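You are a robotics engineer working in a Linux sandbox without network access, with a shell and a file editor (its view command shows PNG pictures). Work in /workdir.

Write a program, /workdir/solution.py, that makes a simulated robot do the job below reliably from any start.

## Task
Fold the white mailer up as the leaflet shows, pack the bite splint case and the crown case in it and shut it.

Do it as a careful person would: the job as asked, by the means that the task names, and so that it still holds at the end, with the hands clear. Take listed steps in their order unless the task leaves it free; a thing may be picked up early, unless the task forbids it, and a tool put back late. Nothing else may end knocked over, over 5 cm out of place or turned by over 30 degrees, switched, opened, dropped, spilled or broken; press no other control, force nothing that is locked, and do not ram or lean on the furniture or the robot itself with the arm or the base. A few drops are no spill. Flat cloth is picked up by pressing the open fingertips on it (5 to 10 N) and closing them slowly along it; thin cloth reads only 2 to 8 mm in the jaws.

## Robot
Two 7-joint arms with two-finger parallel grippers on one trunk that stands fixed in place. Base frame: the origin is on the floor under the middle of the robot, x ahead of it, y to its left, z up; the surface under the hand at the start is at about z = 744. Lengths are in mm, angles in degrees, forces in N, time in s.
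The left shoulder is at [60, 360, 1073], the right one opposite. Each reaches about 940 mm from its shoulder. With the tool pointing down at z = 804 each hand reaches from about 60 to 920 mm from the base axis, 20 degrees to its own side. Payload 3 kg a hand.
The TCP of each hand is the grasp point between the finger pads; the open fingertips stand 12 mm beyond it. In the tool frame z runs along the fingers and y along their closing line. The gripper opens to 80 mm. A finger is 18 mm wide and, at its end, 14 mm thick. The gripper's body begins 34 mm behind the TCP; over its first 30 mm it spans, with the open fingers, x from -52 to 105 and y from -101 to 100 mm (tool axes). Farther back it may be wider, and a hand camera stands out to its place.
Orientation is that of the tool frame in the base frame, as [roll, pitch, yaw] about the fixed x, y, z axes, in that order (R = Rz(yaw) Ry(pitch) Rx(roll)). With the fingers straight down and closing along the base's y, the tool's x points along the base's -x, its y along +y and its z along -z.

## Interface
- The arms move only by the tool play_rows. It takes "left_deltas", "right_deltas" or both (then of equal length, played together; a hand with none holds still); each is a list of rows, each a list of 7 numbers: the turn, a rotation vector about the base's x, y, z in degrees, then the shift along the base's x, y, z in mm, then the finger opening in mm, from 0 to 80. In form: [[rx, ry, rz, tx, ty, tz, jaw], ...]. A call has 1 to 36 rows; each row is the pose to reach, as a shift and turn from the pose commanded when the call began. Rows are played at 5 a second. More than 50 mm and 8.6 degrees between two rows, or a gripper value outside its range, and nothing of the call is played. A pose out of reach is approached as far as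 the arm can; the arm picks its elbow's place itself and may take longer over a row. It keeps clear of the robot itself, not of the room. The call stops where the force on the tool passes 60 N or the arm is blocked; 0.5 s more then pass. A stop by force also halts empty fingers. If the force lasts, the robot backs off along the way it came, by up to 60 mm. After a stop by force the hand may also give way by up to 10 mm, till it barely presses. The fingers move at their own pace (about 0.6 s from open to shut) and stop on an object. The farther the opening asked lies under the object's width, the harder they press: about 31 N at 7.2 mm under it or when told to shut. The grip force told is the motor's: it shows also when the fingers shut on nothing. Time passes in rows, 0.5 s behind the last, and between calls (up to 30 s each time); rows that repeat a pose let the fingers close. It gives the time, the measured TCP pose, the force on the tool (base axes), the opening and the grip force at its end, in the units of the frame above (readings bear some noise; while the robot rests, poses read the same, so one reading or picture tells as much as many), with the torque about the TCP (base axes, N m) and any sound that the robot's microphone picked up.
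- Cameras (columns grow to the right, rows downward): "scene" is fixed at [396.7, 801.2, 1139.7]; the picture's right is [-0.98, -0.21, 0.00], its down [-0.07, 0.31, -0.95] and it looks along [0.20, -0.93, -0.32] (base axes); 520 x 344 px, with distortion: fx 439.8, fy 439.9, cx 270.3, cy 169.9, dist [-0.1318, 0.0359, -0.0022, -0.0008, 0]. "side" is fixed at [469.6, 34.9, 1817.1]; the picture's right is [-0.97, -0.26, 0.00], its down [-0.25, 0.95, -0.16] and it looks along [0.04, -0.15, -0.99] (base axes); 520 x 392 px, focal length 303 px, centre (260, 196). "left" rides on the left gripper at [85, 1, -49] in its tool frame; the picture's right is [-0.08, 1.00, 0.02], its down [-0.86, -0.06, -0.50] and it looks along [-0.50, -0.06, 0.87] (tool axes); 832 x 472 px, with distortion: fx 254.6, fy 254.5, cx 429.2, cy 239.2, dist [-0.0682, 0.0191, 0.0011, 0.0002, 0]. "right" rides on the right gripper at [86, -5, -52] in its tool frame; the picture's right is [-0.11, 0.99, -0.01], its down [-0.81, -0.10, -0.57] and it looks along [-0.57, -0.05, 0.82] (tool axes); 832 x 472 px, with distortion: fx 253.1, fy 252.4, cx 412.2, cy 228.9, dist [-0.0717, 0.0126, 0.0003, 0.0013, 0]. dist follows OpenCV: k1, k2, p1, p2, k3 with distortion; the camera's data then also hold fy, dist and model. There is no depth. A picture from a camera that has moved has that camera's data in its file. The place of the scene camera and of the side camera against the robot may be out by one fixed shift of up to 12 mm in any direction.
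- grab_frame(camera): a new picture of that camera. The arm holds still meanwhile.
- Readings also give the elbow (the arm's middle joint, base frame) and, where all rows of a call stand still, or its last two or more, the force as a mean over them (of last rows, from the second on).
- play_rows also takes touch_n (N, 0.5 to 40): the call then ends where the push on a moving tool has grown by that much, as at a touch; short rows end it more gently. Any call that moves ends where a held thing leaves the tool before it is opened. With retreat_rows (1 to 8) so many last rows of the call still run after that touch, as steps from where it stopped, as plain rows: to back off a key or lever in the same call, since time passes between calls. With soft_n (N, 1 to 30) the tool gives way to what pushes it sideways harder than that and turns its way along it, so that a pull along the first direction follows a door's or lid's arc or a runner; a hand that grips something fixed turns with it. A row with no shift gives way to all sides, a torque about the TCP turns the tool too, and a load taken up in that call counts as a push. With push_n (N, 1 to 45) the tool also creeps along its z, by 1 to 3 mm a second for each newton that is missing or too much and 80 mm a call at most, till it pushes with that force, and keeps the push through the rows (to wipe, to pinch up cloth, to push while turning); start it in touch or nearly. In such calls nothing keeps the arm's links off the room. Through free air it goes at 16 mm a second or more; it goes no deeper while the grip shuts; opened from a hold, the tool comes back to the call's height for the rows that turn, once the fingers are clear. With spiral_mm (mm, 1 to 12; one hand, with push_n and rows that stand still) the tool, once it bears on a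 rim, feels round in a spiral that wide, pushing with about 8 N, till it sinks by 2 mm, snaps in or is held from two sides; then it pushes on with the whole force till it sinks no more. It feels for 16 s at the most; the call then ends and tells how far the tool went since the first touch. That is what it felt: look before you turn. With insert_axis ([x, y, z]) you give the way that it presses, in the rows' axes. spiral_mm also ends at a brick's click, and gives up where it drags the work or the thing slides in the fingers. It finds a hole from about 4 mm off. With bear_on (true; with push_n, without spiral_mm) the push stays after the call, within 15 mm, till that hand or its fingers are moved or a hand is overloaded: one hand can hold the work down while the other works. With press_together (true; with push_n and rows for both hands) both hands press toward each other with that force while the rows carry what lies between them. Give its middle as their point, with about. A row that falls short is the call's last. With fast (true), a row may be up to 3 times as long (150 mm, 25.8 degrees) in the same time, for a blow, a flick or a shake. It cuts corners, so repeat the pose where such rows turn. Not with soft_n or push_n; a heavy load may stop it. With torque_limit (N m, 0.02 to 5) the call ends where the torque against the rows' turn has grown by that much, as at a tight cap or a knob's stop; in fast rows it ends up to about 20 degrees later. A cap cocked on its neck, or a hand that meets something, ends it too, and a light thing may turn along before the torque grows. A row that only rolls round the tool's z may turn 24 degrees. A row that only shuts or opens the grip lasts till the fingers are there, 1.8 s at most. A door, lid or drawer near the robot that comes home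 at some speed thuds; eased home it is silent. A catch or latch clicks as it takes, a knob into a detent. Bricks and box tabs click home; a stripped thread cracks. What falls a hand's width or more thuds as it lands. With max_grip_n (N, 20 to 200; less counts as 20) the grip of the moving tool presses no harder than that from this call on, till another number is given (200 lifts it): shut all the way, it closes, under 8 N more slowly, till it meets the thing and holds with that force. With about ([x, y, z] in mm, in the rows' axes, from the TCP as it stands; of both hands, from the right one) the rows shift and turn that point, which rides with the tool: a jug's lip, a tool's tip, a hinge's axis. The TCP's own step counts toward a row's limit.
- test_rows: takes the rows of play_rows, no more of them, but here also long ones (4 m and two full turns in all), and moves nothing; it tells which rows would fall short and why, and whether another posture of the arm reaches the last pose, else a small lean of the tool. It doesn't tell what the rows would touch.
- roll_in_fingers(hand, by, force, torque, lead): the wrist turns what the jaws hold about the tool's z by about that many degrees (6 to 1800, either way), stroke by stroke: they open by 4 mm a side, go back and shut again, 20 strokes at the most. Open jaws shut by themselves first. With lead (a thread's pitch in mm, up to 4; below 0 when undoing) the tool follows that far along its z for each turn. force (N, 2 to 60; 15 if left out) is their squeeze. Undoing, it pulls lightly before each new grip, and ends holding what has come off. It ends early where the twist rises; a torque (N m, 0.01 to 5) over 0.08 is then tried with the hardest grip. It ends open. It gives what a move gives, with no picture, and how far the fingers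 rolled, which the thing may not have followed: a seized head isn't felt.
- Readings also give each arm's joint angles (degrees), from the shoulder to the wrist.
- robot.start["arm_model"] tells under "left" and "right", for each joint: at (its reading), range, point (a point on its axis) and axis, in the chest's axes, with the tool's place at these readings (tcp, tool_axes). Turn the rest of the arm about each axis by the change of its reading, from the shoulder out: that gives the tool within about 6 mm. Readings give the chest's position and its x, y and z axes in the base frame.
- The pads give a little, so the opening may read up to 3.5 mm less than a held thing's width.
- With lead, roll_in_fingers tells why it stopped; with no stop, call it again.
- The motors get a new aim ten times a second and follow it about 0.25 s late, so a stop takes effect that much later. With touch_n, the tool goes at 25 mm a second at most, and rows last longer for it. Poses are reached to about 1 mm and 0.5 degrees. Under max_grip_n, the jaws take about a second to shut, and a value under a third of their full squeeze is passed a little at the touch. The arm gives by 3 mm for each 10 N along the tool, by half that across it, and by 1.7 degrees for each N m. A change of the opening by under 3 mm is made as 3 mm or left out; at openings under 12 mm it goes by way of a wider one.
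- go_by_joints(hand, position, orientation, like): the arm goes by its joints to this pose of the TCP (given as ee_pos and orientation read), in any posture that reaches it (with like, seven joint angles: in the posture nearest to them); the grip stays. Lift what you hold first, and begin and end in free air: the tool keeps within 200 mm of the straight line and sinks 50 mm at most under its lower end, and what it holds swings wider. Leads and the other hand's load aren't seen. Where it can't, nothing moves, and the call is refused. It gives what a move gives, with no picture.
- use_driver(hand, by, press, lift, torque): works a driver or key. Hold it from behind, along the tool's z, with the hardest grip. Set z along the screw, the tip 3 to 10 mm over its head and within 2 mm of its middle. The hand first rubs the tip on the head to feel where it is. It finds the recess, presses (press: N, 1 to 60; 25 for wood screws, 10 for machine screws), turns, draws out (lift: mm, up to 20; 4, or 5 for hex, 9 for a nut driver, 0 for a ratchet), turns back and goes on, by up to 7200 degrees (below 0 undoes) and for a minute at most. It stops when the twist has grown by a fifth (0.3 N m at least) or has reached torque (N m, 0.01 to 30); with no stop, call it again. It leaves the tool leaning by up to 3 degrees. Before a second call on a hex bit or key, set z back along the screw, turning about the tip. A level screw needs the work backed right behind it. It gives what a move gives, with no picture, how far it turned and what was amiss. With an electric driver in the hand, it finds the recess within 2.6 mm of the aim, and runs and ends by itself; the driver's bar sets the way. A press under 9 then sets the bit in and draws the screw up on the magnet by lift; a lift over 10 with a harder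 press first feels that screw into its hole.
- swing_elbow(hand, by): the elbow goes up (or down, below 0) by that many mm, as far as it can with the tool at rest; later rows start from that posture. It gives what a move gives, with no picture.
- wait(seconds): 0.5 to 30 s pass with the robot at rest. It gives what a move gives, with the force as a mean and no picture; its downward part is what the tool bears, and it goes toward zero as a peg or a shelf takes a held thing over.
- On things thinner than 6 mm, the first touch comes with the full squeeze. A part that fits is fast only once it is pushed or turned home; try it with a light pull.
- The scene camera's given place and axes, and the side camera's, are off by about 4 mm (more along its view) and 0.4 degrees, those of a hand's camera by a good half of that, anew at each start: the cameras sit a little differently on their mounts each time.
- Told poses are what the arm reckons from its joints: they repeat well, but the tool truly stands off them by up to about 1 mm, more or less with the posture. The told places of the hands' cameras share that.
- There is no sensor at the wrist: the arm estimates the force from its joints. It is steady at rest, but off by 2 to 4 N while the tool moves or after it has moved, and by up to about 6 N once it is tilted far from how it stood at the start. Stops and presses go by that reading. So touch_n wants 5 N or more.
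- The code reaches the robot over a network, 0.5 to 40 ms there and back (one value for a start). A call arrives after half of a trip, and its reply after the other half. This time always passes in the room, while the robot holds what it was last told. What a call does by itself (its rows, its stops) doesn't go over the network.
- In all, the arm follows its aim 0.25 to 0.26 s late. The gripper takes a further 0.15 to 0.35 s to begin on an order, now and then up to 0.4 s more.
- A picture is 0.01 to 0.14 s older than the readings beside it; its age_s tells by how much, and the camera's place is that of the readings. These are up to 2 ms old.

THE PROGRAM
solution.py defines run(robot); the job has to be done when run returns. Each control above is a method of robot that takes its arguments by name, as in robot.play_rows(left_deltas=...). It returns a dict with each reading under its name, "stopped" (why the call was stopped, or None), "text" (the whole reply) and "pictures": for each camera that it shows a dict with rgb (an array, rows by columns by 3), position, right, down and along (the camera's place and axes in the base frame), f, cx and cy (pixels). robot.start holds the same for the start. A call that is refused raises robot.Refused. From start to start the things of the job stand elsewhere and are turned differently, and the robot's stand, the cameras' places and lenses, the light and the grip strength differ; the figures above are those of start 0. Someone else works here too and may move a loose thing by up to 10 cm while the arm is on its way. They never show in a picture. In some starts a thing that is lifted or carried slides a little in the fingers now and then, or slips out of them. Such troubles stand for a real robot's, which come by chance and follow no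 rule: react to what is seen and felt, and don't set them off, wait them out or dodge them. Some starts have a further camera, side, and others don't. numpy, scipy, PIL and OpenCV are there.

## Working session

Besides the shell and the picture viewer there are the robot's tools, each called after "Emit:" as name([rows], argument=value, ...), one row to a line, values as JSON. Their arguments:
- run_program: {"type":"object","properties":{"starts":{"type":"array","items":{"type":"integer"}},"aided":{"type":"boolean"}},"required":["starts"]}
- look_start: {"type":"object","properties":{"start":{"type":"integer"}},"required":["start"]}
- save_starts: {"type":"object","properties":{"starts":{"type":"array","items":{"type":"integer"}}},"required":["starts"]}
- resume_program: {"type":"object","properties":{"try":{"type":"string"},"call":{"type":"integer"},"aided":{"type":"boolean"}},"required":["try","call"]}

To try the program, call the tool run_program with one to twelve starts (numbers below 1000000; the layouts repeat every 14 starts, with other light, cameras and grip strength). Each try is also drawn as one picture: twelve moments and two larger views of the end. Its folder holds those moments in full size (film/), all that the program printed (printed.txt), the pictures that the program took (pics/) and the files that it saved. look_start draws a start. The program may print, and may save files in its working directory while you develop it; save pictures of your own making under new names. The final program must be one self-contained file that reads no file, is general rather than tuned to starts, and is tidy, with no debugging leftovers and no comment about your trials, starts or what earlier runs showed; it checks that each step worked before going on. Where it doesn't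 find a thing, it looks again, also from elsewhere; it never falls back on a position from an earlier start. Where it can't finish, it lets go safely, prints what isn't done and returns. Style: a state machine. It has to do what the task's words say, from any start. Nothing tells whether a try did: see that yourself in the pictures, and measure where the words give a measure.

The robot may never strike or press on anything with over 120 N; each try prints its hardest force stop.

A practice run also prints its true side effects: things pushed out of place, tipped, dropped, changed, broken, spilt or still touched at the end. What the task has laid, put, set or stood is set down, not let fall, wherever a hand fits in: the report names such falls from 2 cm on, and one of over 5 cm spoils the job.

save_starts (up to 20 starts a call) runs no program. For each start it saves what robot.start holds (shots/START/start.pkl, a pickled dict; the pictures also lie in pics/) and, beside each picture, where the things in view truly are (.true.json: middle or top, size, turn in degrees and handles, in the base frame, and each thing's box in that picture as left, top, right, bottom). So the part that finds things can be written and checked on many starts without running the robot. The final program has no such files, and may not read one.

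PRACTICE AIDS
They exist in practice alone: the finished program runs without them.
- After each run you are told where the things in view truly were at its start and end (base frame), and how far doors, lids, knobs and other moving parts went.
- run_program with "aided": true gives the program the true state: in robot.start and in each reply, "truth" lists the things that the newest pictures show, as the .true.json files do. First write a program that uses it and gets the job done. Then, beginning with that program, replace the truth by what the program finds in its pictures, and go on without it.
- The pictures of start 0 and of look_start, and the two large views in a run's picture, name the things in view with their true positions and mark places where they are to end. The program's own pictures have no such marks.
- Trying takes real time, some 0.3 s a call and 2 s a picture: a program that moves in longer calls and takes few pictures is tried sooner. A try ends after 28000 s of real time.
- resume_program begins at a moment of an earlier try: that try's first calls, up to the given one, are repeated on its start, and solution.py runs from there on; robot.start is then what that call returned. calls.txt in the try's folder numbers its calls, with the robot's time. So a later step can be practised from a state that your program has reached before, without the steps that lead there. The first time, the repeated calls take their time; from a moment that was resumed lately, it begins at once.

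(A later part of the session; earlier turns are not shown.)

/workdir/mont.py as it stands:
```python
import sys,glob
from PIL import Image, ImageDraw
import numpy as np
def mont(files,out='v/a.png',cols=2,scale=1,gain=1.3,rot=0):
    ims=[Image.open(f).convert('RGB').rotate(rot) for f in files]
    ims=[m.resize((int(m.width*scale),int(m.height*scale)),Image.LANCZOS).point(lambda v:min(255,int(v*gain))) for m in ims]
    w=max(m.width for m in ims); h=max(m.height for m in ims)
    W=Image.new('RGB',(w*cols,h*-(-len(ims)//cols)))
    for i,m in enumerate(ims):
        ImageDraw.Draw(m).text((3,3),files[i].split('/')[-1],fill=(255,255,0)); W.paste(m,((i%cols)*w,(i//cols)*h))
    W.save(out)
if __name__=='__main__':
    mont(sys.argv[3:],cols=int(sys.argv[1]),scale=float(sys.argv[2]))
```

Emit:
resume_program(try="034_start5", call=255, aided=true)

```text
start 5: the program ran to its end; ended at 670 s after 43 calls; force stops 0; side effects: none; picture: runs/037_start5/film.png
truly, at the start (base frame, mm): white mailer middle [614.0, 45.0, 750.0], turned -156.0 degrees; bite splint case middle [566.0, -358.0, 759.0], turned 80.0 degrees; white mailer inside top [616.0, 41.0, 752.0], turned -156.0 degrees; crown case middle [642.0, 339.0, 758.0], turned -21.0 degrees; white mailer right lid wing middle [594.0, -156.0, 750.0], turned to 0.0 degrees (shut 90.0, open 0.0); white mailer right back ear middle [549.0, -79.0, 750.0], turned to 0.0 degrees (shut 90.0, open 0.0); white mailer right inner wall middle [441.0, -33.0, 750.0], turned to -0.0 degrees (shut 90.0, open 0.0); white mailer right wall top middle [473.0, -18.0, 750.0], turned to -0.0 degrees (shut 90.0, open 0.0); white mailer left front ear middle [679.0, 169.0, 750.0], turned to -0.0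 degrees (shut 90.0, open 0.0); white mailer right outer wall middle [504.0, -4.0, 750.0], turned to -0.0 degrees (shut 90.0, open 0.0); white mailer front wall middle [578.0, 125.0, 750.0], turned to 0.0 degrees (shut 90.0, open 0.0); white mailer lid middle [685.0, -114.0, 750.0], turned to -0.0 degrees (shut 90.0, open 0.0); white mailer back wall middle [650.0, -35.0, 750.0], turned to -0.0 degrees (shut 90.0, open 0.0); white mailer tuck flap middle [719.0, -189.0, 750.0], turned to -0.0 degrees (shut 90.0, open 0.0); white mailer left outer wall middle [723.0, 94.0, 750.0], turned to -0.0 degrees (shut 90.0, open 0.0); white mailer left wall top middle [755.0, 109.0, 750.0], turned to 0.0 degrees (shut 90.0, open 0.0)
truly, at the end (base frame, mm): white mailer middle [554.0, 9.0, 750.0], turned -93.0 degrees; bite splint case middle [554.0, -27.0, 762.0], turned -4.0 degrees; white mailer inside top [558.0, 9.0, 752.0], turned -93.0 degrees; crown case middle [557.0, 33.0, 761.0], turned -3.0 degrees; white mailer left lid wing middle [562.0, 84.0, 843.0], turned to 93.3 degrees (shut 90.0, open 0.0); white mailer right lid wing middle [556.0, -65.0, 843.0], turned to 96.4 degrees (shut 90.0, open 0.0); white mailer left wall top middle [558.0, 94.0, 813.0], turned to 89.2 degrees (shut 90.0, open 0.0); white mailer right wall top middle [551.0, -76.0, 813.0], turned to 89.1 degrees (shut 90.0, open 0.0); white mailer left outer wall middle [558.0, 98.0, 782.0], turned to 89.6 degrees (shut 90.0, open 0.0); white mailer left front ear middle [527.0, 96.0, 780.0], turned to 89.5 degrees (shut 90.0, open 0.0); white mailer left inner wall middle [558.0, 90.0, 782.0], turned to 90.1 degrees (shut 90.0, open 0.0); white mailer right outer wall middle [550.0, -79.0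, 782.0], turned to 89.6 degrees (shut 90.0, open 0.0); white mailer right inner wall middle [551.0, -72.0, 782.0], turned to 90.3 degrees (shut 90.0, open 0.0); white mailer tuck flap middle [517.0, 11.0, 896.0], turned to 61.8 degrees (shut 90.0, open 0.0); white mailer lid middle [578.0, 8.0, 857.0], turned to 37.2 degrees (shut 90.0, open 0.0); white mailer front wall middle [498.0, 12.0, 781.0], turned to 89.7 degrees (shut 90.0, open 0.0)
truly, parts that move: white mailer right lid wing turns from 90 (shut) to 0 (open) degrees: 0 at the start, 0 to 96.4 on the way, 96.4 at the end; white mailer right back ear turns from 90 (shut) to 0 (open) degrees: 0 at the start, 0 to 0 on the way, 0 at the end; white mailer right inner wall turns from 90 (shut) to 0 (open) degrees: -0 at the start, -0 to 90.3 on the way, 90.3 at the end; white mailer right wall top turns from 90 (shut) to 0 (open) degrees: -0 at the start, -0 to 89.1 on the way, 89.1 at the end; white mailer left front ear turns from 90 (shut) to 0 (open) degrees: -0 at the start, -0 to 89.5 on the way, 89.5 at the end; white mailer right outer wall turns from 90 (shut) to 0 (open) degrees: -0 at the start, -0 to 90.4 on the way, 89.6 at the end; white mailer front wall turns from 90 (shut) to 0 (open) degrees: 0 at the start, 0 to 90.3 on the way, 89.7 at the end; white mailer lid turns from 90 (shut) to 0 (open) degrees: -0 at the start, -0 to 65.4 on the way, 37.2 at the end
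```

```bash
cd /workdir && ./lg;  python3 mont.py 2 0.8 $(ls $(./L)/pics/*.png | tail -4)
```

```text
box [553.    7.  748.8] -92.0
[([-71.3, 70.4, 78.2, 134.2, 33.4, 23.8, -171.9], [234.0, 621.1, 1162.9]), ([-104.6, 6.7, 117.5, 140.5, -8.7, 43.0, -23.9], [131.0, -377.1, 1390.9])]
[([98.5, 51.7, -93.9, 132.7, 58.1, 67.5, -76.0], [104.8, 106.1, 1273.0]), ([-104.6, 6.6, 117.5, 140.5, -8.7, 43.0, -23.6], [131.0, -377.1, 1390.9])]
 t585 |l -260.1,-20.5,199.8 F 0.2,-0.2,-1.4 w16.0 |r 261.4,-23.0,197.5 F -1.1,-0.3,-1.4 w24.4 | tuck=47 Lw=93 Rw=96 | ('0.0,0.0,1.2', -92.0, 0)
[([98.5, 51.7, -93.9, 132.7, 58.0, 67.5, -76.0], [104.8, 106.1, 1273.0]), ([-8.6, -3.0, 21.7, 139.9, 1.7, 43.1, -31.2], [123.9, -339.0, 1392.9])]
 t589 |l -259.9,-20.3,199.9 F -0.4,0.5,-2.0 w16.0 |r 260.1,-20.1,199.3 F -0.6,-1.0,-1.5 w24.4 | tuck=47 Lw=93 Rw=96 | ('0.0,0.0,1.2', -92.0, 0)
rim t595 |r 87.9,-79.4,62.3 F 7.4,-10.2,27.5 w79.0 | B=89 tuck=47 Rw=96 | ('0.0,0.0,1.2', -92.0, 0)
[([98.5, 51.7, -93.9, 132.7, 58.0, 67.5, -76.0], [104.8, 106.1, 1273.0]), ([4.2, 20.1, 28.9, 143.6, 20.3, 8.5, -77.0], [233.0, -307.0, 1345.0])]
box [553.    7.  748.8] -92.0
shut t601 |l -25.9,70.6,221.3 F -0.3,-0.2,0.3 w63.0 |r 87.4,-79.0,62.1 F 8.1,-8.1,28.6 w79.2 | B=89 tuck=47 Lw=93 Rw=96 | ('0.0,0.0,1.2', -92.0, 0)
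[([93.3, 47.1, -76.2, 110.4, 69.5, 58.1, -105.4], [126.1, 111.0, 1274.0]), ([4.4, 20.2, 28.7, 143.6, 20.2, 8.1, -76.9], [233.0, -307.0, 1345.0])]
shut t604 |l -26.5,47.9,190.9 F -0.5,-0.0,3.2 w63.0 |r 87.2,-78.7,62.1 F 8.0,-7.7,28.6 w79.2 | B=90 lid=5 tuck=79 Lw=93 Rw=96 | ('-0.0,1.0,1.2', -92.0, 0)
[([95.9, 46.4, -74.4, 115.4, 71.7, 54.1, -107.5], [113.9, 108.9, 1275.0]), ([4.4, 20.2, 28.7, 143.6, 20.2, 8.1, -76.9], [233.0, -307.0, 1345.0])]
shut t608 |l -26.8,7.8,160.1 F -2.8,0.7,2.9 w63.0 |r 87.1,-78.6,62.1 F 7.8,-7.3,28.4 w79.2 | B=91 lid=26 tuck=85 Lw=93 Rw=96 | ('-0.0,1.0,1.2', -92.0, 0)
[([101.5, 45.4, -73.8, 122.8, 75.5, 49.5, -110.0], [89.9, 108.0, 1279.1]), ([4.4, 20.2, 28.7, 143.6, 20.2, 8.1, -76.9], [233.0, -307.0, 1345.0])]
shut t612 |l -26.7,-11.7,122.2 F -2.2,-2.9,3.4 w63.2 |r 87.0,-78.5,62.1 F 7.7,-7.3,28.5 w79.4 | lid=46 tuck=99 Lw=93 Rw=96 | ('-0.0,1.0,1.2', -92.0, 0)
[([101.5, 46.5, -69.8, 125.6, 80.8, 46.2, -113.3], [85.8, 100.9, 1270.0]), ([4.4, 20.2, 28.7, 143.5, 20.2, 8.1, -76.9], [234.1, -307.1, 1344.9])]
shut t614 |l -26.9,-14.4,101.2 F -2.2,-3.0,2.8 w63.2 |r 87.0,-78.4,62.1 F 7.5,-7.1,28.2 w79.4 | lid=57 tuck=107 Lw=93 Rw=96 | ('-1.0,1.0,1.2', -92.0, 0)
[([100.1, 48.3, -67.3, 125.4, 84.1, 45.6, -115.1], [90.0, 94.0, 1260.0]), ([4.4, 20.2, 28.7, 143.5, 20.2, 8.1, -76.9], [234.1, -307.1, 1344.9])]
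shut t616 |l -26.8,-16.8,88.8 F -2.2,-3.9,2.3 w63.2 |r 86.9,-78.4,62.1 F 7.4,-6.9,28.3 w79.4 | lid=64 tuck=108 Lw=93 Rw=96 | ('-1.0,1.0,1.2', -92.0, 0)
[([99.2, 48.9, -65.5, 125.4, 85.8, 44.7, -116.2], [91.9, 91.0, 1255.0]), ([4.4, 20.2, 28.7, 143.5, 20.1, 8.1, -76.9], [234.0, -307.0, 1343.9])]
NOTE ['left hand out of reach, approached as far as the arm can: row 3 (row 3: the arm would meet the other arm; short by 5.0 mm and 0.0 degrees)']
SHORT left [-0.3  0.4  7.9]
shut t617 |l -26.8,-17.0,85.5 F -2.8,-3.0,3.0 w63.2 |r 86.9,-78.4,62.1 F 7.5,-6.7,28.3 w79.4 | lid=65 tuck=108 Lw=93 Rw=96 | ('-1.0,1.0,1.2', -92.0, 0)
[([98.9, 49.1, -65.1, 125.3, 86.1, 44.5, -116.5], [93.1, 90.0, 1254.0]), ([4.4, 20.2, 28.7, 143.5, 20.1, 8.1, -76.9], [234.0, -307.0, 1343.9])]
NOTE ['left hand out of reach, approached as far as the arm can: row 2 (row 2: the arm would meet the other arm; short by 6.0 mm and 0.0 degrees)']
SHORT left [ 9.5 -0.9  8. ]
shut t618 |l -25.9,-15.7,86.2 F -0.9,-0.7,0.1 w71.2 |r 86.9,-78.3,62.1 F 7.2,-6.9,28.4 w79.4 | lid=64 tuck=105 Lw=93 Rw=96 | ('-1.0,1.0,1.2', -92.0, 0)
[([98.8, 49.2, -65.0, 125.1, 86.2, 44.4, -116.5], [94.1, 90.1, 1253.0]), ([4.4, 20.2, 28.7, 143.5, 20.1, 8.1, -76.9], [234.1, -307.0, 1345.0])]
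NOTE ['left hand out of reach, approached as far as the arm can: row 2 (row 2: the arm would meet the other arm; short by 6.0 mm and 0.0 degrees)']
SHORT left [11.8 -0.6 20.7]
shut t619 |l -26.2,-15.4,85.9 F -1.0,-1.3,-0.6 w80.0 |r 86.9,-78.3,62.1 F 7.1,-6.9,28.4 w79.4 | lid=64 tuck=105 Lw=93 Rw=96 | ('-1.0,1.0,1.2', -92.0, 0)
[([98.7, 49.2, -65.0, 125.1, 86.2, 44.4, -116.6], [94.1, 90.1, 1253.0]), ([4.4, 20.2, 28.7, 143.5, 20.1, 8.1, -76.9], [233.8, -307.0, 1344.0])]
NOTE ['the left forearm leant on something, up to 28 N']
pressed t623 |l -22.4,-13.2,74.7 F -5.8,-5.5,11.8 w80.0 | lid=65 tuck=104 Lw=93 Rw=96 | ('-1.0,1.0,1.2', -92.0, 0)
end t645 |l -260.7,-19.9,197.3 F 0.1,-0.5,-1.4 w80.0 | B=90 lid=63 tuck=104 Lw=93 Rw=96 | ('-1.0,1.0,1.2', -92.0, 0)
SHORT right [-3.1 -0.9 -2.9]
final t670 |r 260.6,-19.9,200.8 F -0.3,0.7,-1.7 w80.0 | lid=37 tuck=62 Lw=93 Rw=96 | ('-2.0,0.9,1.2', -93.0, 0)
[([26.4, -0.4, -15.7, 137.4, 0.0, 42.9, -36.2], [139.0, 345.8, 1390.0]), ([-7.2, -3.1, 20.2, 139.9, 1.6, 43.0, -31.1], [123.0, -338.9, 1392.9])]
```

View /workdir/v/a.png

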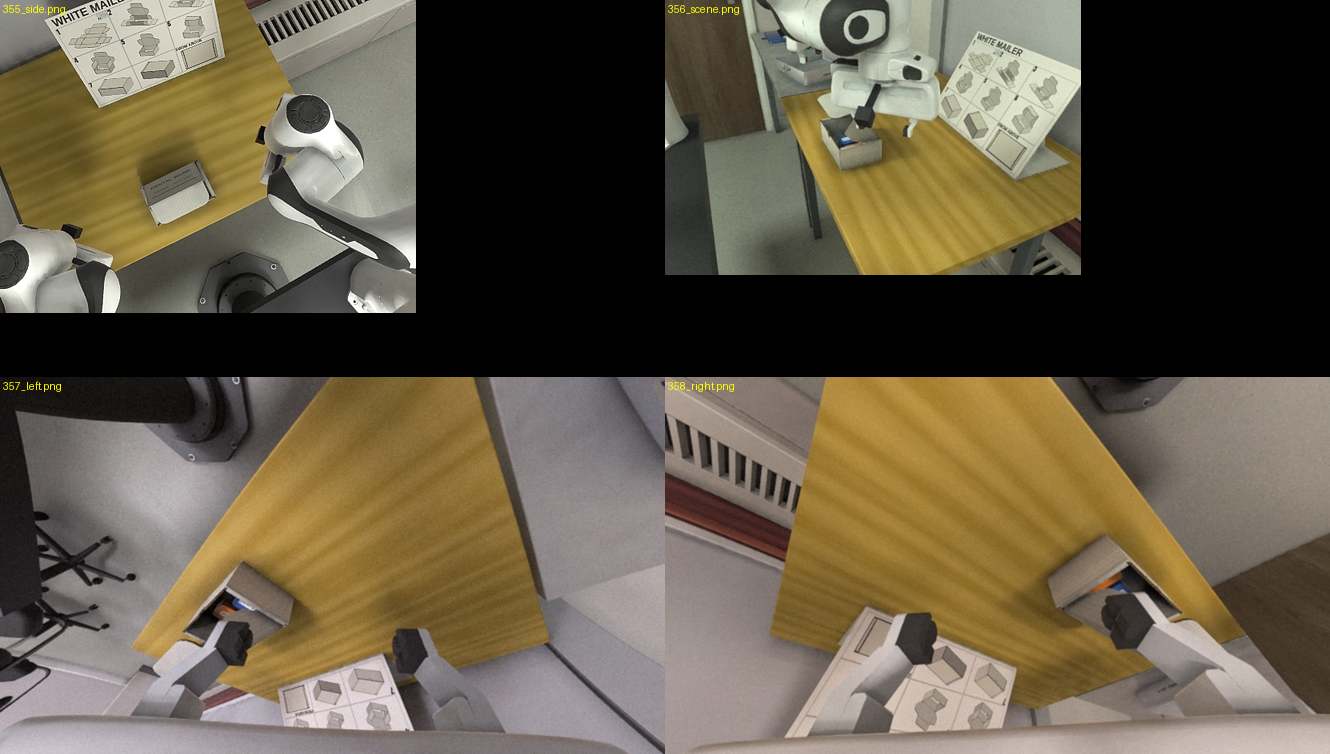

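```bash
cd /workdir && ls && cat src/base.py && cat src/m.py
```

```text
L
__pycache__
cam.py
geo.py
lg
mk
mont.py
over.py
pics
runs
shots
solution.py
src
start0
t.py
tab.py
tab2.py
v
import numpy as np, cv2, pickle
from scipy.spatial.transform import Rotation as Rot, Slerp

def unit(v):
    v=np.asarray(v,float); return v/np.linalg.norm(v)
def frame(z,y):
    z=unit(z); y=np.asarray(y,float); y=unit(y-z*(y@z)); return np.column_stack([np.cross(y,z),y,z])
def framex(z,x):
    z=unit(z); x=np.asarray(x,float); x=unit(x-z*(x@z)); return np.column_stack([x,np.cross(z,x),z])
def rot(axis,deg):
    return Rot.from_rotvec(unit(axis)*np.radians(deg)).as_matrix()
_log=open('log.txt','w')
def print(*a):
    _log.write(' '.join(map(str,a))+'\n'); _log.flush()
def notes(r):
    K=tuple(h+k for h in HANDS for k in ('_ee_pos','_orientation','_contact_force','_mean force','_still pressing','_torque','_width','_finger_force','_joint angles','_elbow',' joints allow'))
    return [l for l in r['text'].split('\n') if not l.startswith(K+('time_s','chest','stops so far'))]
HANDS=('left','right')
class Bot:
    def __init__(s,robot):
        s.r=robot; s.last=robot.start; s.p={}; s.R={}; s.j={}; s.moved=HANDS; s.carrying=False; s.clicks=0
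        for h in HANDS: s.sync(h); s.j[h]=float(np.clip(s.last[h+'_width'],0,80))
        s.truth=robot.start.get('truth')
    def meas(s,h):
        return np.array(s.last[h+'_ee_pos'],float),Rot.from_euler('xyz',s.last[h+'_orientation'],degrees=True).as_matrix()
    def sync(s,h,load=False):
        s.p[h],s.R[h]=s.meas(h)
        if load: s.p[h]-=s.R[h]@((s.F(h)@s.R[h])*[.17,.17,.33])
    def F(s,h): return np.array(s.last[h+'_contact_force'])
    def rows(s,h,way,step=40,astep=8):
        p,R,j=s.p[h],s.R[h],s.j[h]; out=[]
        for w in way:
            p1=p if w[0] is None else np.array(w[0],float); R1=R if len(w)<2 or w[1] is None else w[1]; j1=j if len(w)<3 or w[2] is None else w[2]
            rv=Rot.from_matrix(R1@R.T).as_rotvec()
            n=max(1,int(np.ceil(max(np.linalg.norm(p1-p)/step,np.degrees(np.linalg.norm(rv))/astep))))
            for k in range(1,n+1): out.append((p+(p1-p)*k/n,Rot.from_rotvec(rv*k/n).as_matrix()@R,j1 if step>8 else j+(j1-j)*k/n))
            p,R,j=p1,R1,j1
        return out
    def deltas(s,h,rows):
        return [[*map(float,Rot.from_matrix(R@s.R[h].T).as_rotvec(degrees=True)),*map(float,p-s.p[h]),float(j)] for p,R,j in rows]
    def play(s,rows,**kw):
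        n=max(len(v) for v in rows.values()); s.moved=list(rows)
        rows={h:v+[v[-1]]*(n-len(v)) for h,v in rows.items()}
        for a in range(0,n,36):
            r=s.r.play_rows(**{h+'_deltas':s.deltas(h,v[a:a+36]) for h,v in rows.items()},**kw); s.take(r)
            far={h:np.linalg.norm(s.p[h]-v[a:a+36][-1][0]) for h,v in rows.items()}
            for h,v in rows.items(): s.p[h],s.R[h],s.j[h]=v[a:a+36][-1]
            if r['stopped']:
                pass
                for h in rows: s.sync(h)
                if 'held thing left' in r['stopped'] and not s.carrying:
                    k=a+int(r['stopped'].split('row ')[1].split()[0])
                    return s.play({h:s.rows(h,v[min(k,n-1):]) for h,v in rows.items()},**kw)
                return r
            for h in rows:
                if 'push_n' in kw: s.sync(h,True)
                elif far[h]>1 and np.linalg.norm(s.meas(h)[0]-s.p[h])>3+0.35*np.linalg.norm(s.F(h)):
                    print('SHORT',h,np.round(s.meas(h)[0]-s.p[h],1)); s.sync(h)
        return r
    def take(s,r):
        if 'left_ee_pos' in r: s.last=r
        s.clicks+=str(r.get('heard','')).count('click')
        if notes(r) and not r.get('pictures'): print('NOTE',[n[:200] for n in notes(r)])
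        if r.get('truth'): s.truth=r['truth']
    def go(s,h,*way,step=40,astep=8,**kw): return s.play({h:s.rows(h,way,step,astep)},**kw)
    def pic(s,c,name=None):
        r=s.r.grab_frame(camera=c); s.take(r); p=r['pictures'][c]
        if name: pickle.dump((p,r.get('truth'),{k:v for k,v in s.last.items() if k not in('pictures','truth')}),open(name+'.pkl','wb'))
        return p
    def show(s,tag=''):
        L=s.last
        print(tag,'t',L['time_s'],*[f"| {h[0]} p{L[h+'_ee_pos']} e{np.round(np.array(L[h+'_ee_pos'])-s.p[h],1)} F{L[h+'_contact_force']} w{L[h+'_width']} g{L[h+'_finger_force']}" for h in HANDS])

SH={'front wall':'F','back wall':'B','lid':'lid','tuck flap':'tuck','left lid wing':'Lw','right lid wing':'Rw','left front ear':'LFe','right front ear':'RFe','left back ear':'LBe','right back ear':'RBe','left outer wall':'Lo','left wall top':'Lt','left inner wall':'Li','right outer wall':'Ro','right wall top':'Rt','right inner wall':'Ri'}
class Box(Bot):
    def settruth(s,z=None):
        T={t['name']:t for t in s.truth}; m=T['white mailer']
        s.B=rot([0,0,1],m['yaw']); s.o=np.array([*m['centre'][:2],z or m['foot_top_z'][0]])
    def W(s,p): return s.o+s.B@np.asarray(p,float)
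    def wp(s,p,R,j=None,pt=(0,0,12)):
        return (s.W(np.asarray(p,float)-R@np.asarray(pt,float)),s.B@R,j)
    def tip(s,h,pt=(0,0,12)):
        p,R=s.meas(h); return (p+R@np.array(pt,float)-s.o)@s.B
    def st(s,tag='',cams=(),hands=None):
        for c in cams: s.pic(c)
        T={t['name']:t for t in s.truth or []}; m=T.get('white mailer')
        a=' '.join(f"{v}={T['white mailer '+k]['now']:.0f}" for k,v in SH.items() if 'white mailer '+k in T and abs(T['white mailer '+k]['now'])>0.5)
        f=lambda v:','.join(f'{x:.1f}' for x in v)
        print(tag,f"t{s.last['time_s']:.0f}",*[f"|{h[0]} {f(s.tip(h))} F {f(s.F(h)@s.B)} w{s.last[h+'_width']:.1f}" for h in hands or s.moved],'|',a,'|',m and (f((np.array(m['centre'])-s.o)@s.B),m['yaw'],m['tilt']))
def tool(yaw=0,lx=0,ly=0):
    """fingers down, camera toward the box front; yaw about z; then the wrist leans to +x by lx and to +y by ly"""
    return rot([1,0,0],-ly)@rot([0,1,0],lx)@rot([0,0,1],yaw)@framex([0,0,-1],[0,-1,0])
def cs(a): return np.cos(np.radians(a)),np.sin(np.radians(a))
def ang(b,n):
    for t in b.truth:
        if t['name']=='white mailer '+n: return t['now']
def touchz(b,h,x,y,R,j,pt=(0,0,12)):
    b.go(h,b.wp([x,y,60],R,j,pt),b.wp([x,y,14],R,j,pt))
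    b.go(h,b.wp([x,y,-10],R,j,pt),step=1.5,touch_n=6)
    b.o[2]+=b.tip(h,pt)[2]-3; print('table',b.o[2])
def sup(q,n,R,j=0,top=-5):
    """tip-centre position so that the closed fingertips touch plane (q,n) from the n side"""
    V=np.array([[a,c,d-12] for a in(-9,9) for c in(-14-j/2,14+j/2) for d in(top,12)])@R.T
    n=unit(n); return np.asarray(q,float)-n*(V@n).min()
def J(b): print([ (b.last[h+'_joint angles'],b.last[h+'_elbow']) for h in HANDS])
def run(robot):
    b=Box(robot); b.o=np.array([0,0,748.8]); locate(b); J(b)
    for h,like in(('left',[12,5,0,130,0,45,-30]),('right',[-12,5,0,130,0,45,30])):
        p,R,_=park(b,h)
        like[6]=b.last[h+'_joint angles'][6]
        r=robot.go_by_joints(hand=h,position=list(map(float,p)),orientation=list(map(float,Rot.from_matrix(R).as_euler('xyz',degrees=True))),like=like); b.take(r); b.sync(h); J(b); b.st()
    holdrim(b,'right'); J(b); locate(b); shut(b); letgo(b,'right'); b.go('right',park(b,'right')); wait(b,20); b.st('final',['side','scene','left','right']); J(b)
```

```bash
cd /workdir && cat src/st.py
```

```text
SIDE={'left':-1,'right':1}
def park(b,h,z=200):
    s=SIDE[h]; return b.wp([s*260,-20,z],tool(s*45),None)
def both(b,f,step=40,astep=8,**kw):
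    return b.play({h:b.rows(h,f(s),step,astep) for h,s in SIDE.items()},**kw)
def wait(b,t): b.take(b.r.wait(seconds=t))
def drag(b):
    b.settruth()
    b.go('right',([560,-370,1000],))
    b.go('left',b.wp([0,0,100],tool(0),0)); touchz(b,'left',0,0,tool(0),0); b.go('left',b.wp([0,0,100],tool(0),0))
    yaw=np.degrees(np.arctan2(b.B[1,0],b.B[0,0])); dy=-90-yaw; k=np.sign(dy); o0=b.o.copy(); o1=np.array([590,0,b.o[2]])
    def C(s,d,z): return b.wp([s*(136+14+d),s*k*(57+9+d),z],tool(0),0)
    both(b,lambda s:[C(s,20,100),C(s,20,15)]); both(b,lambda s:[C(s,18,0),C(s,-1.5,0)],step=5); b.st('caged')
    W={s:[] for s in(-1,1)}
    for t in np.linspace(0,1,int(abs(dy)/4)+5)[1:]:
        b.o=o0+(o1-o0)*t; b.B=rot([0,0,1],yaw+dy*t)
        for s in W: W[s].append(C(s,-1.5,0))
    both(b,lambda s:W[s]); b.st('moved')
    both(b,lambda s:[C(s,6,0),C(s,8,30)],step=5); b.st('let go',['side'])
OTHER={'left':'right','right':'left'}
def press(b,h,n=30): b.go(h,*[(None,)]*5,push_n=n,bear_on=True)
def ear(b,h,y):
    s=SIDE[h]; g=OTHER[h]; name=f"{h} {'front' if y<0 else 'back'} ear"
    def H(z): return b.wp([-s*45,y*88/84,z],tool(-s*90,-s*18),24,(9,0,12))
    def Q(e,l,lean=0,dz=0):
        c,n=cs(e); return b.wp([s*(85+l*c+1.5*n),y,1.5+l*n-1.5*c+dz],tool(0,s*lean),0,(0,14*s,12))
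    def P(e,l,d=0,lean=20):
        c,n=cs(e); return b.wp([s*(85+l*c+1.5*n),y,1.5+l*n-1.5*c],tool(s*90,s*lean),0,(-9,0,12-d))
    b.play({h:b.rows(h,[Q(0,90,0,80)]),g:b.rows(g,[b.wp([-s*150,y,80],tool(-s*90,-s*18),24)])})
    b.play({h:b.rows(h,[Q(0,62,0,70),Q(0,62,0,15)],20),g:b.rows(g,[H(70),H(15)],20)})
    b.go(g,H(3),step=4); press(b,g)
    b.go(h,Q(0,60,0,-.5),Q(0,54,0,-.5),step=4)
    b.go(h,Q(0,46,0,-.5),step=2)
    b.go(h,*[Q(e,46,e*0.3) for e in (0,1,2,3,4,6,8,10,12,15,18,21,25,30,35,40,45,50)]); b.st('lift',hands=HANDS)
    wait(b,5)
    b.go(h,Q(50,58,15),Q(35,70,10),step=5)
    b.go(h,P(30,70),P(20,60,10))
    b.go(h,*[P(e,51,np.interp(e,[22,70],[10,16])) for e in(22,30,40,50,60,70)],*[P(e,35) for e in(75,85,95,105,115,125,135,145,152,158)],step=4); b.st('158')
    wait(b,8)
    b.go(h,P(130,40),P(110,45),P(90,55),P(80,90),P(45,120,0,0)); b.go(g,H(70),b.wp([-s*150,y,80],tool(-s*90,-s*18),24)); b.st('free')
    return ang(b,name)>80
def chain(a,t,i,l,off=1.5):
    p=np.array([88.3,1.5])+63*np.array(cs(a))+6.9*np.array(cs(a+t)); c,n=cs(a+t+i)
    return p+l*np.array([c,n])+off*np.array([n,-c])
def locate(b):
    b.pic('side'); b.settruth(b.o[2]); print('box',b.o,np.degrees(np.arctan2(b.B[1,0],b.B[0,0])))
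def crank(b,h,k,a0,a1,keep=False):
    """k=+1 back wall, -1 front wall; lean a0 (outward) to a1"""
    s=SIDE[h]; l,r=41,41
    def P(t,j,out=0,dz=0):
        c,n=cs(t); return b.wp([s*85,k*(56.5+r*c-l*n),1.5+r*n+l*c+dz],tool(0,0,k*max(a1,a0-t)),j,(0,0,3+out))
    b.go(h,b.wp([s*100,k*90,130],tool(0),30),P(0,30,0,45)); b.go(h,P(0,30),step=10); b.go(h,P(0,0),max_grip_n=20); wait(b,0.5); b.st('pinched')
    b.go(h,*[P(t,0,0,-t/10) for t in (5,10,15,20)]); b.st(20)
    b.go(h,*[P(t,0,0,-2) for t in np.arange(23,91,2.5)],push_n=20); b.st(90)
    wait(b,8); b.st('held')
    if keep: return
    b.sync(h); b.go(h,(b.p[h]+[-40,0,1],),step=8)
    b.go(h,(None,None,16)); b.go(h,(b.p[h]+[0,0,90],),step=15); b.st('let go')
def holdears(b,g):
    s=SIDE[g]; R=tool(s*45,s*12)
    def C(t,dz=0):
        c,n=cs(t); return b.wp([s*83,-56.5-45.5*c+51*n+5.5,1.5+45.5*n+51*c+dz],R,0)
    t0=ang(b,'front wall')
    b.go(g,b.wp([s*150,-60,150],R,0),C(t0,50)); b.go(g,C(t0,8),step=12); b.go(g,C(t0,-10),step=1.5,touch_n=6); b.st('touch')
    dz=b.tip(g)[2]-(C(t0)[0]+b.B@R@[0,0,12]-b.o)[2]
    b.go(g,*[C(t,dz) for t in np.linspace(t0,91,20)],push_n=15); b.st('pressed',hands=HANDS); b.sync(g); press(b,g,20); b.st()
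def roll(b,h,y=-4):
    s=SIDE[h]
    def C(x,z,lean,j=0,e=14): return b.wp([s*x,y,z],tool(0,s*lean),j,(0,s*(e+j/2),12))
    def L(e,l,dz=0):
        t=np.interp(e,[0,15,50],[0,7,12]); x,z=chain(0,t,e-t,l); return C(x,z+dz,e*0.2)
    def T(x,z,lean,j): return b.wp([s*x,y,z],tool(0,s*lean),j,(0,-s*j/2,12))
    def A(t,j=0): c,n=cs(t); return C(88.3+92*c,1.5+92*n,np.interp(t,[32,60],[30,25]),j)
    b.go(h,L(0,80,130),L(0,72,70)); b.go(h,L(0,72,15),step=15)
    b.go(h,L(0,69,-.8),L(0,63,-.8),step=4)
    b.go(h,L(0,55.5,-.8),step=2); b.st('squeeze',['side'],HANDS)
    b.go(h,*[L(e,55.5) for e in (0,1,2,3,4,6,8,10,12,15,18,21,25,30,35,40,45,50)]); b.st('50',hands=HANDS)
    wait(b,5)
    b.go(h,L(50,68),L(30,72),C(225,14,20),step=5); b.st('off')
    if ang(b,h+' inner wall')<10: return False
    def I(x,z,lean,xo): return C(x,z,lean,(xo-x)/cs(lean)[0],0)
    def J(w,l,lean,xo=90.5): c,n=cs(w); return I(82+l*c+1.5*n,67+l*n-1.5*c,lean,xo)
    for W in ([C(211,15,20),C(203,28,25),C(191,38,30),C(180,42,30),A(32),A(45)],[A(60,30),A(70,60),A(80,60),A(90,60),A(100,60),A(110,60)]):
        b.go(h,*W,step=4,astep=3); b.st('raise')
    for W in ([I(52,80,25,110),I(36,82,25,100),J(172,50,25,92)],[J(185,49,24),J(200,47,22),J(215,45,18)],[J(230,43,12),J(240,42,8),J(250,41,4)],[J(258,40.5,0),J(265,40,0)]):
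        r=b.go(h,*W,step=3,astep=2,max_grip_n=200); b.st('roll',hands=HANDS)
        if np.linalg.norm(b.F(h))>35: return
    return lock(b,h,y)
def lock(b,h,y=-4):
    s=SIDE[h]; c0=b.clicks
    def C(x,z,j): return b.wp([s*x,y,z],tool(0),j)
    for k in range(4):
        b.go(h,C(86.5,24 if k==0 else 18,0),(None,),step=9); b.st('squeeze',hands=HANDS)
        b.go(h,C(88,21,13),(None,),step=9); b.st('open')
        b.go(h,*[(None,)]*10,push_n=28); b.st('palm',hands=HANDS)
        if b.clicks>c0: break
    b.go(h,(b.p[h]+[0,0,12],),step=3); b.sync(h)
    b.go(h,C(85,30,22),C(85,90,22),step=8); b.st('up',[h],HANDS)
    return b.clicks>c0
def holdtop(b,g):
    s=SIDE[g]; R=tool(s*45,s*12)
    b.go(g,b.wp([s*100,-20,110],R,0),b.wp([s*85,-15,85],R,0)); b.go(g,b.wp([s*85,-15,68],R,0),step=3); press(b,g,25); b.st('hold')
def letgo(b,g):
    b.sync(g,True); b.go(g,(b.p[g]+[0,0,20],),step=3); b.sync(g); b.go(g,(b.p[g]+[-10,0,50],))
def case(b,name):
    b.pic('side'); b.pic('scene')
    t={t['name']:t for t in b.truth}[name]; c=(np.array(t['centre'])-b.o)@b.B
    yaw=t['yaw']-np.degrees(np.arctan2(b.B[1,0],b.B[0,0])); print(name,c,t['size'],yaw)
    return c,t['size'],yaw
def pack(b,h,name,x,push=0):
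    c,size,yaw=case(b,name); s=SIDE[h]; w=size[1]
    R=tool((yaw-90+90)%180-90)
    b.go(h,b.wp([*c[:2],90],R,80)); b.go(h,b.wp([*c[:2],10],R,80),step=10)
    b.go(h,(None,None,0),max_grip_n=200); b.st('grip'); w=b.last[h+'_width']; b.carrying=True
    b.go(h,b.wp([*c[:2],25],R),b.wp([s*210,4,25],tool(0)),b.wp([s*200,4,90],tool(0)),b.wp([x,0,90],tool(0)),step=20); b.st('over')
    b.go(h,b.wp([x,0,21],tool(0)),step=5); b.st('in'); b.carrying=False
    b.go(h,(None,None,w+4)); b.st('open')
    b.go(h,b.wp([x,0,50],tool(0)),step=8); case(b,name)
    if push:
        b.go(h,b.wp([x-s*(w/2+22),0,50],tool(0),0)); b.go(h,b.wp([x-s*(w/2+22),0,20.5],tool(0),0),b.wp([x-s*(w/2+14-push),0,20.5],tool(0),0),step=4); b.st('pushed')
    b.go(h,(b.p[h]+[0,0,70],),step=15); b.go(h,park(b,h)); case(b,name); b.st()
def holdwall(b,g,y=-36,ly=-15):
    s=SIDE[g]; R=tool(0,0,ly)
    b.go(g,b.wp([s*130,-70,110],R,30),b.wp([s*85,y-15,85],R,30)); b.go(g,b.wp([s*85,y,36],R,30),step=10); b.go(g,(None,None,0),max_grip_n=200); press(b,g,15); b.st('holding')
def unhold(b,g):
    s=SIDE[g]
    b.go(g,(b.p[g]+[0,0,5],),step=3); b.sync(g); b.go(g,(None,None,24)); b.go(g,(b.p[g]-b.R[g][:,2]*55,),step=12); b.go(g,b.wp([s*180,-80,130],tool(0)),park(b,g))
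def wing(b,h):
    s=SIDE[h]; R=tool(s*90,s*72); f=np.sign(R[1,1])
    def P(a,u,j,e,dx=0):
        c,n=cs(a); return b.wp([s*(77+u*c+1.5*n+dx),59-u*n+1.5*c,122+dx/3],R,j,(9,-f*(j/2+e),12))
    b.go(h,P(-30,45,0,14,90)); b.go(h,P(-30,45,0,14),step=15); b.st('behind')
    for W in ([P(a,40,0,14) for a in (0,15,30,45)],[P(55,42,20,14),P(65,44,40,14),P(75,45,60,14),P(88,46,60,14)],[P(95,32,60,0),P(110,31,48,0),P(125,31,32,0)],[P(140,30,21,0),P(157,30,14.7,0)]):
        b.go(h,*W,step=3); b.st('wing',hands=HANDS)
    wait(b,8); b.st()
    b.go(h,P(125,31,45,0),P(95,34,60,0),step=4); b.go(h,P(95,34,60,0,110),step=15); b.st('done',['side'])
def fl(th,be,l,off=0):
    c,n=cs(th); c2,n2=cs(th-be); return 57.5-109.8*c-l*c2+off*n2,64.3+109.8*n+l*n2+off*c2
def tuck(b,h='left'):
    s=SIDE[h]
    def P(be,j,dx=0): return b.wp([s*(54+dx),*fl(92,be,34)],rot([1,0,0],be-2)@tool(s*90,s*75),j)
    b.go(h,P(0,60,100)); b.go(h,P(0,60),step=15); b.go(h,(None,None,0),max_grip_n=20); b.st('pinched')
    b.go(h,*[P(be,0) for be in range(5,86,5)],astep=3); b.st('bent',hands=HANDS)
    wait(b,6); b.go(h,*[P(be,0) for be in range(80,49,-5)]); b.go(h,(None,None,16)); b.go(h,P(50,16,100),step=15); b.st('done',['side'])
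def holdrim(b,g):
    s=SIDE[g]; R=tool(s*90,s*16); f=np.sign(R[1,1])
    def P(z,dx=0): return b.wp([s*(91+dx),-33,z],R,80,(0,f*47,12))
    b.go(g,P(100,30)); b.go(g,P(80),step=10); b.go(g,P(67),step=3); press(b,g,30); b.st('rim')
def shut(b,h='left',xf=-35):
    s=SIDE[h]; R=tool(s*90,s*15,-11); f=np.sign(R[1,1])
    def P(th,be,l,e,dy=0,dz=0,j=63):
        y,z=fl(th,be,l,1.5); return b.wp([xf,y+dy,z+dz],R,j,(9,-f*(j/2+e),12))
    b.go(h,b.wp([s*150,0,260],R,63),P(92,48,50,14,0,40))
    for W in ([P(92,48,50,14)],[P(91,65,50,14),P(88,85,50,14)],[P(75,88,36,0),P(65,90,36,0)],[P(55,92,36,0),P(45,102,36,0)],[P(35,110,37,0)],[P(28,110,37,0)],[P(23,110,38,0)],[P(23,110,38,0,-17,-1,80)],[P(23,110,38,0,-19,-14,80)]):
        b.go(h,*W,step=3); b.st('shut',['side'],HANDS); J(b)
    b.go(h,*[(None,)]*8,push_n=15); b.st('pressed')
    wait(b,10)
    b.go(h,(b.p[h]+[0,0,20],),step=3); b.go(h,(b.p[h]+[0,0,70],)); b.go(h,park(b,h)); wait(b,5); b.st('end',['side','scene'])
```

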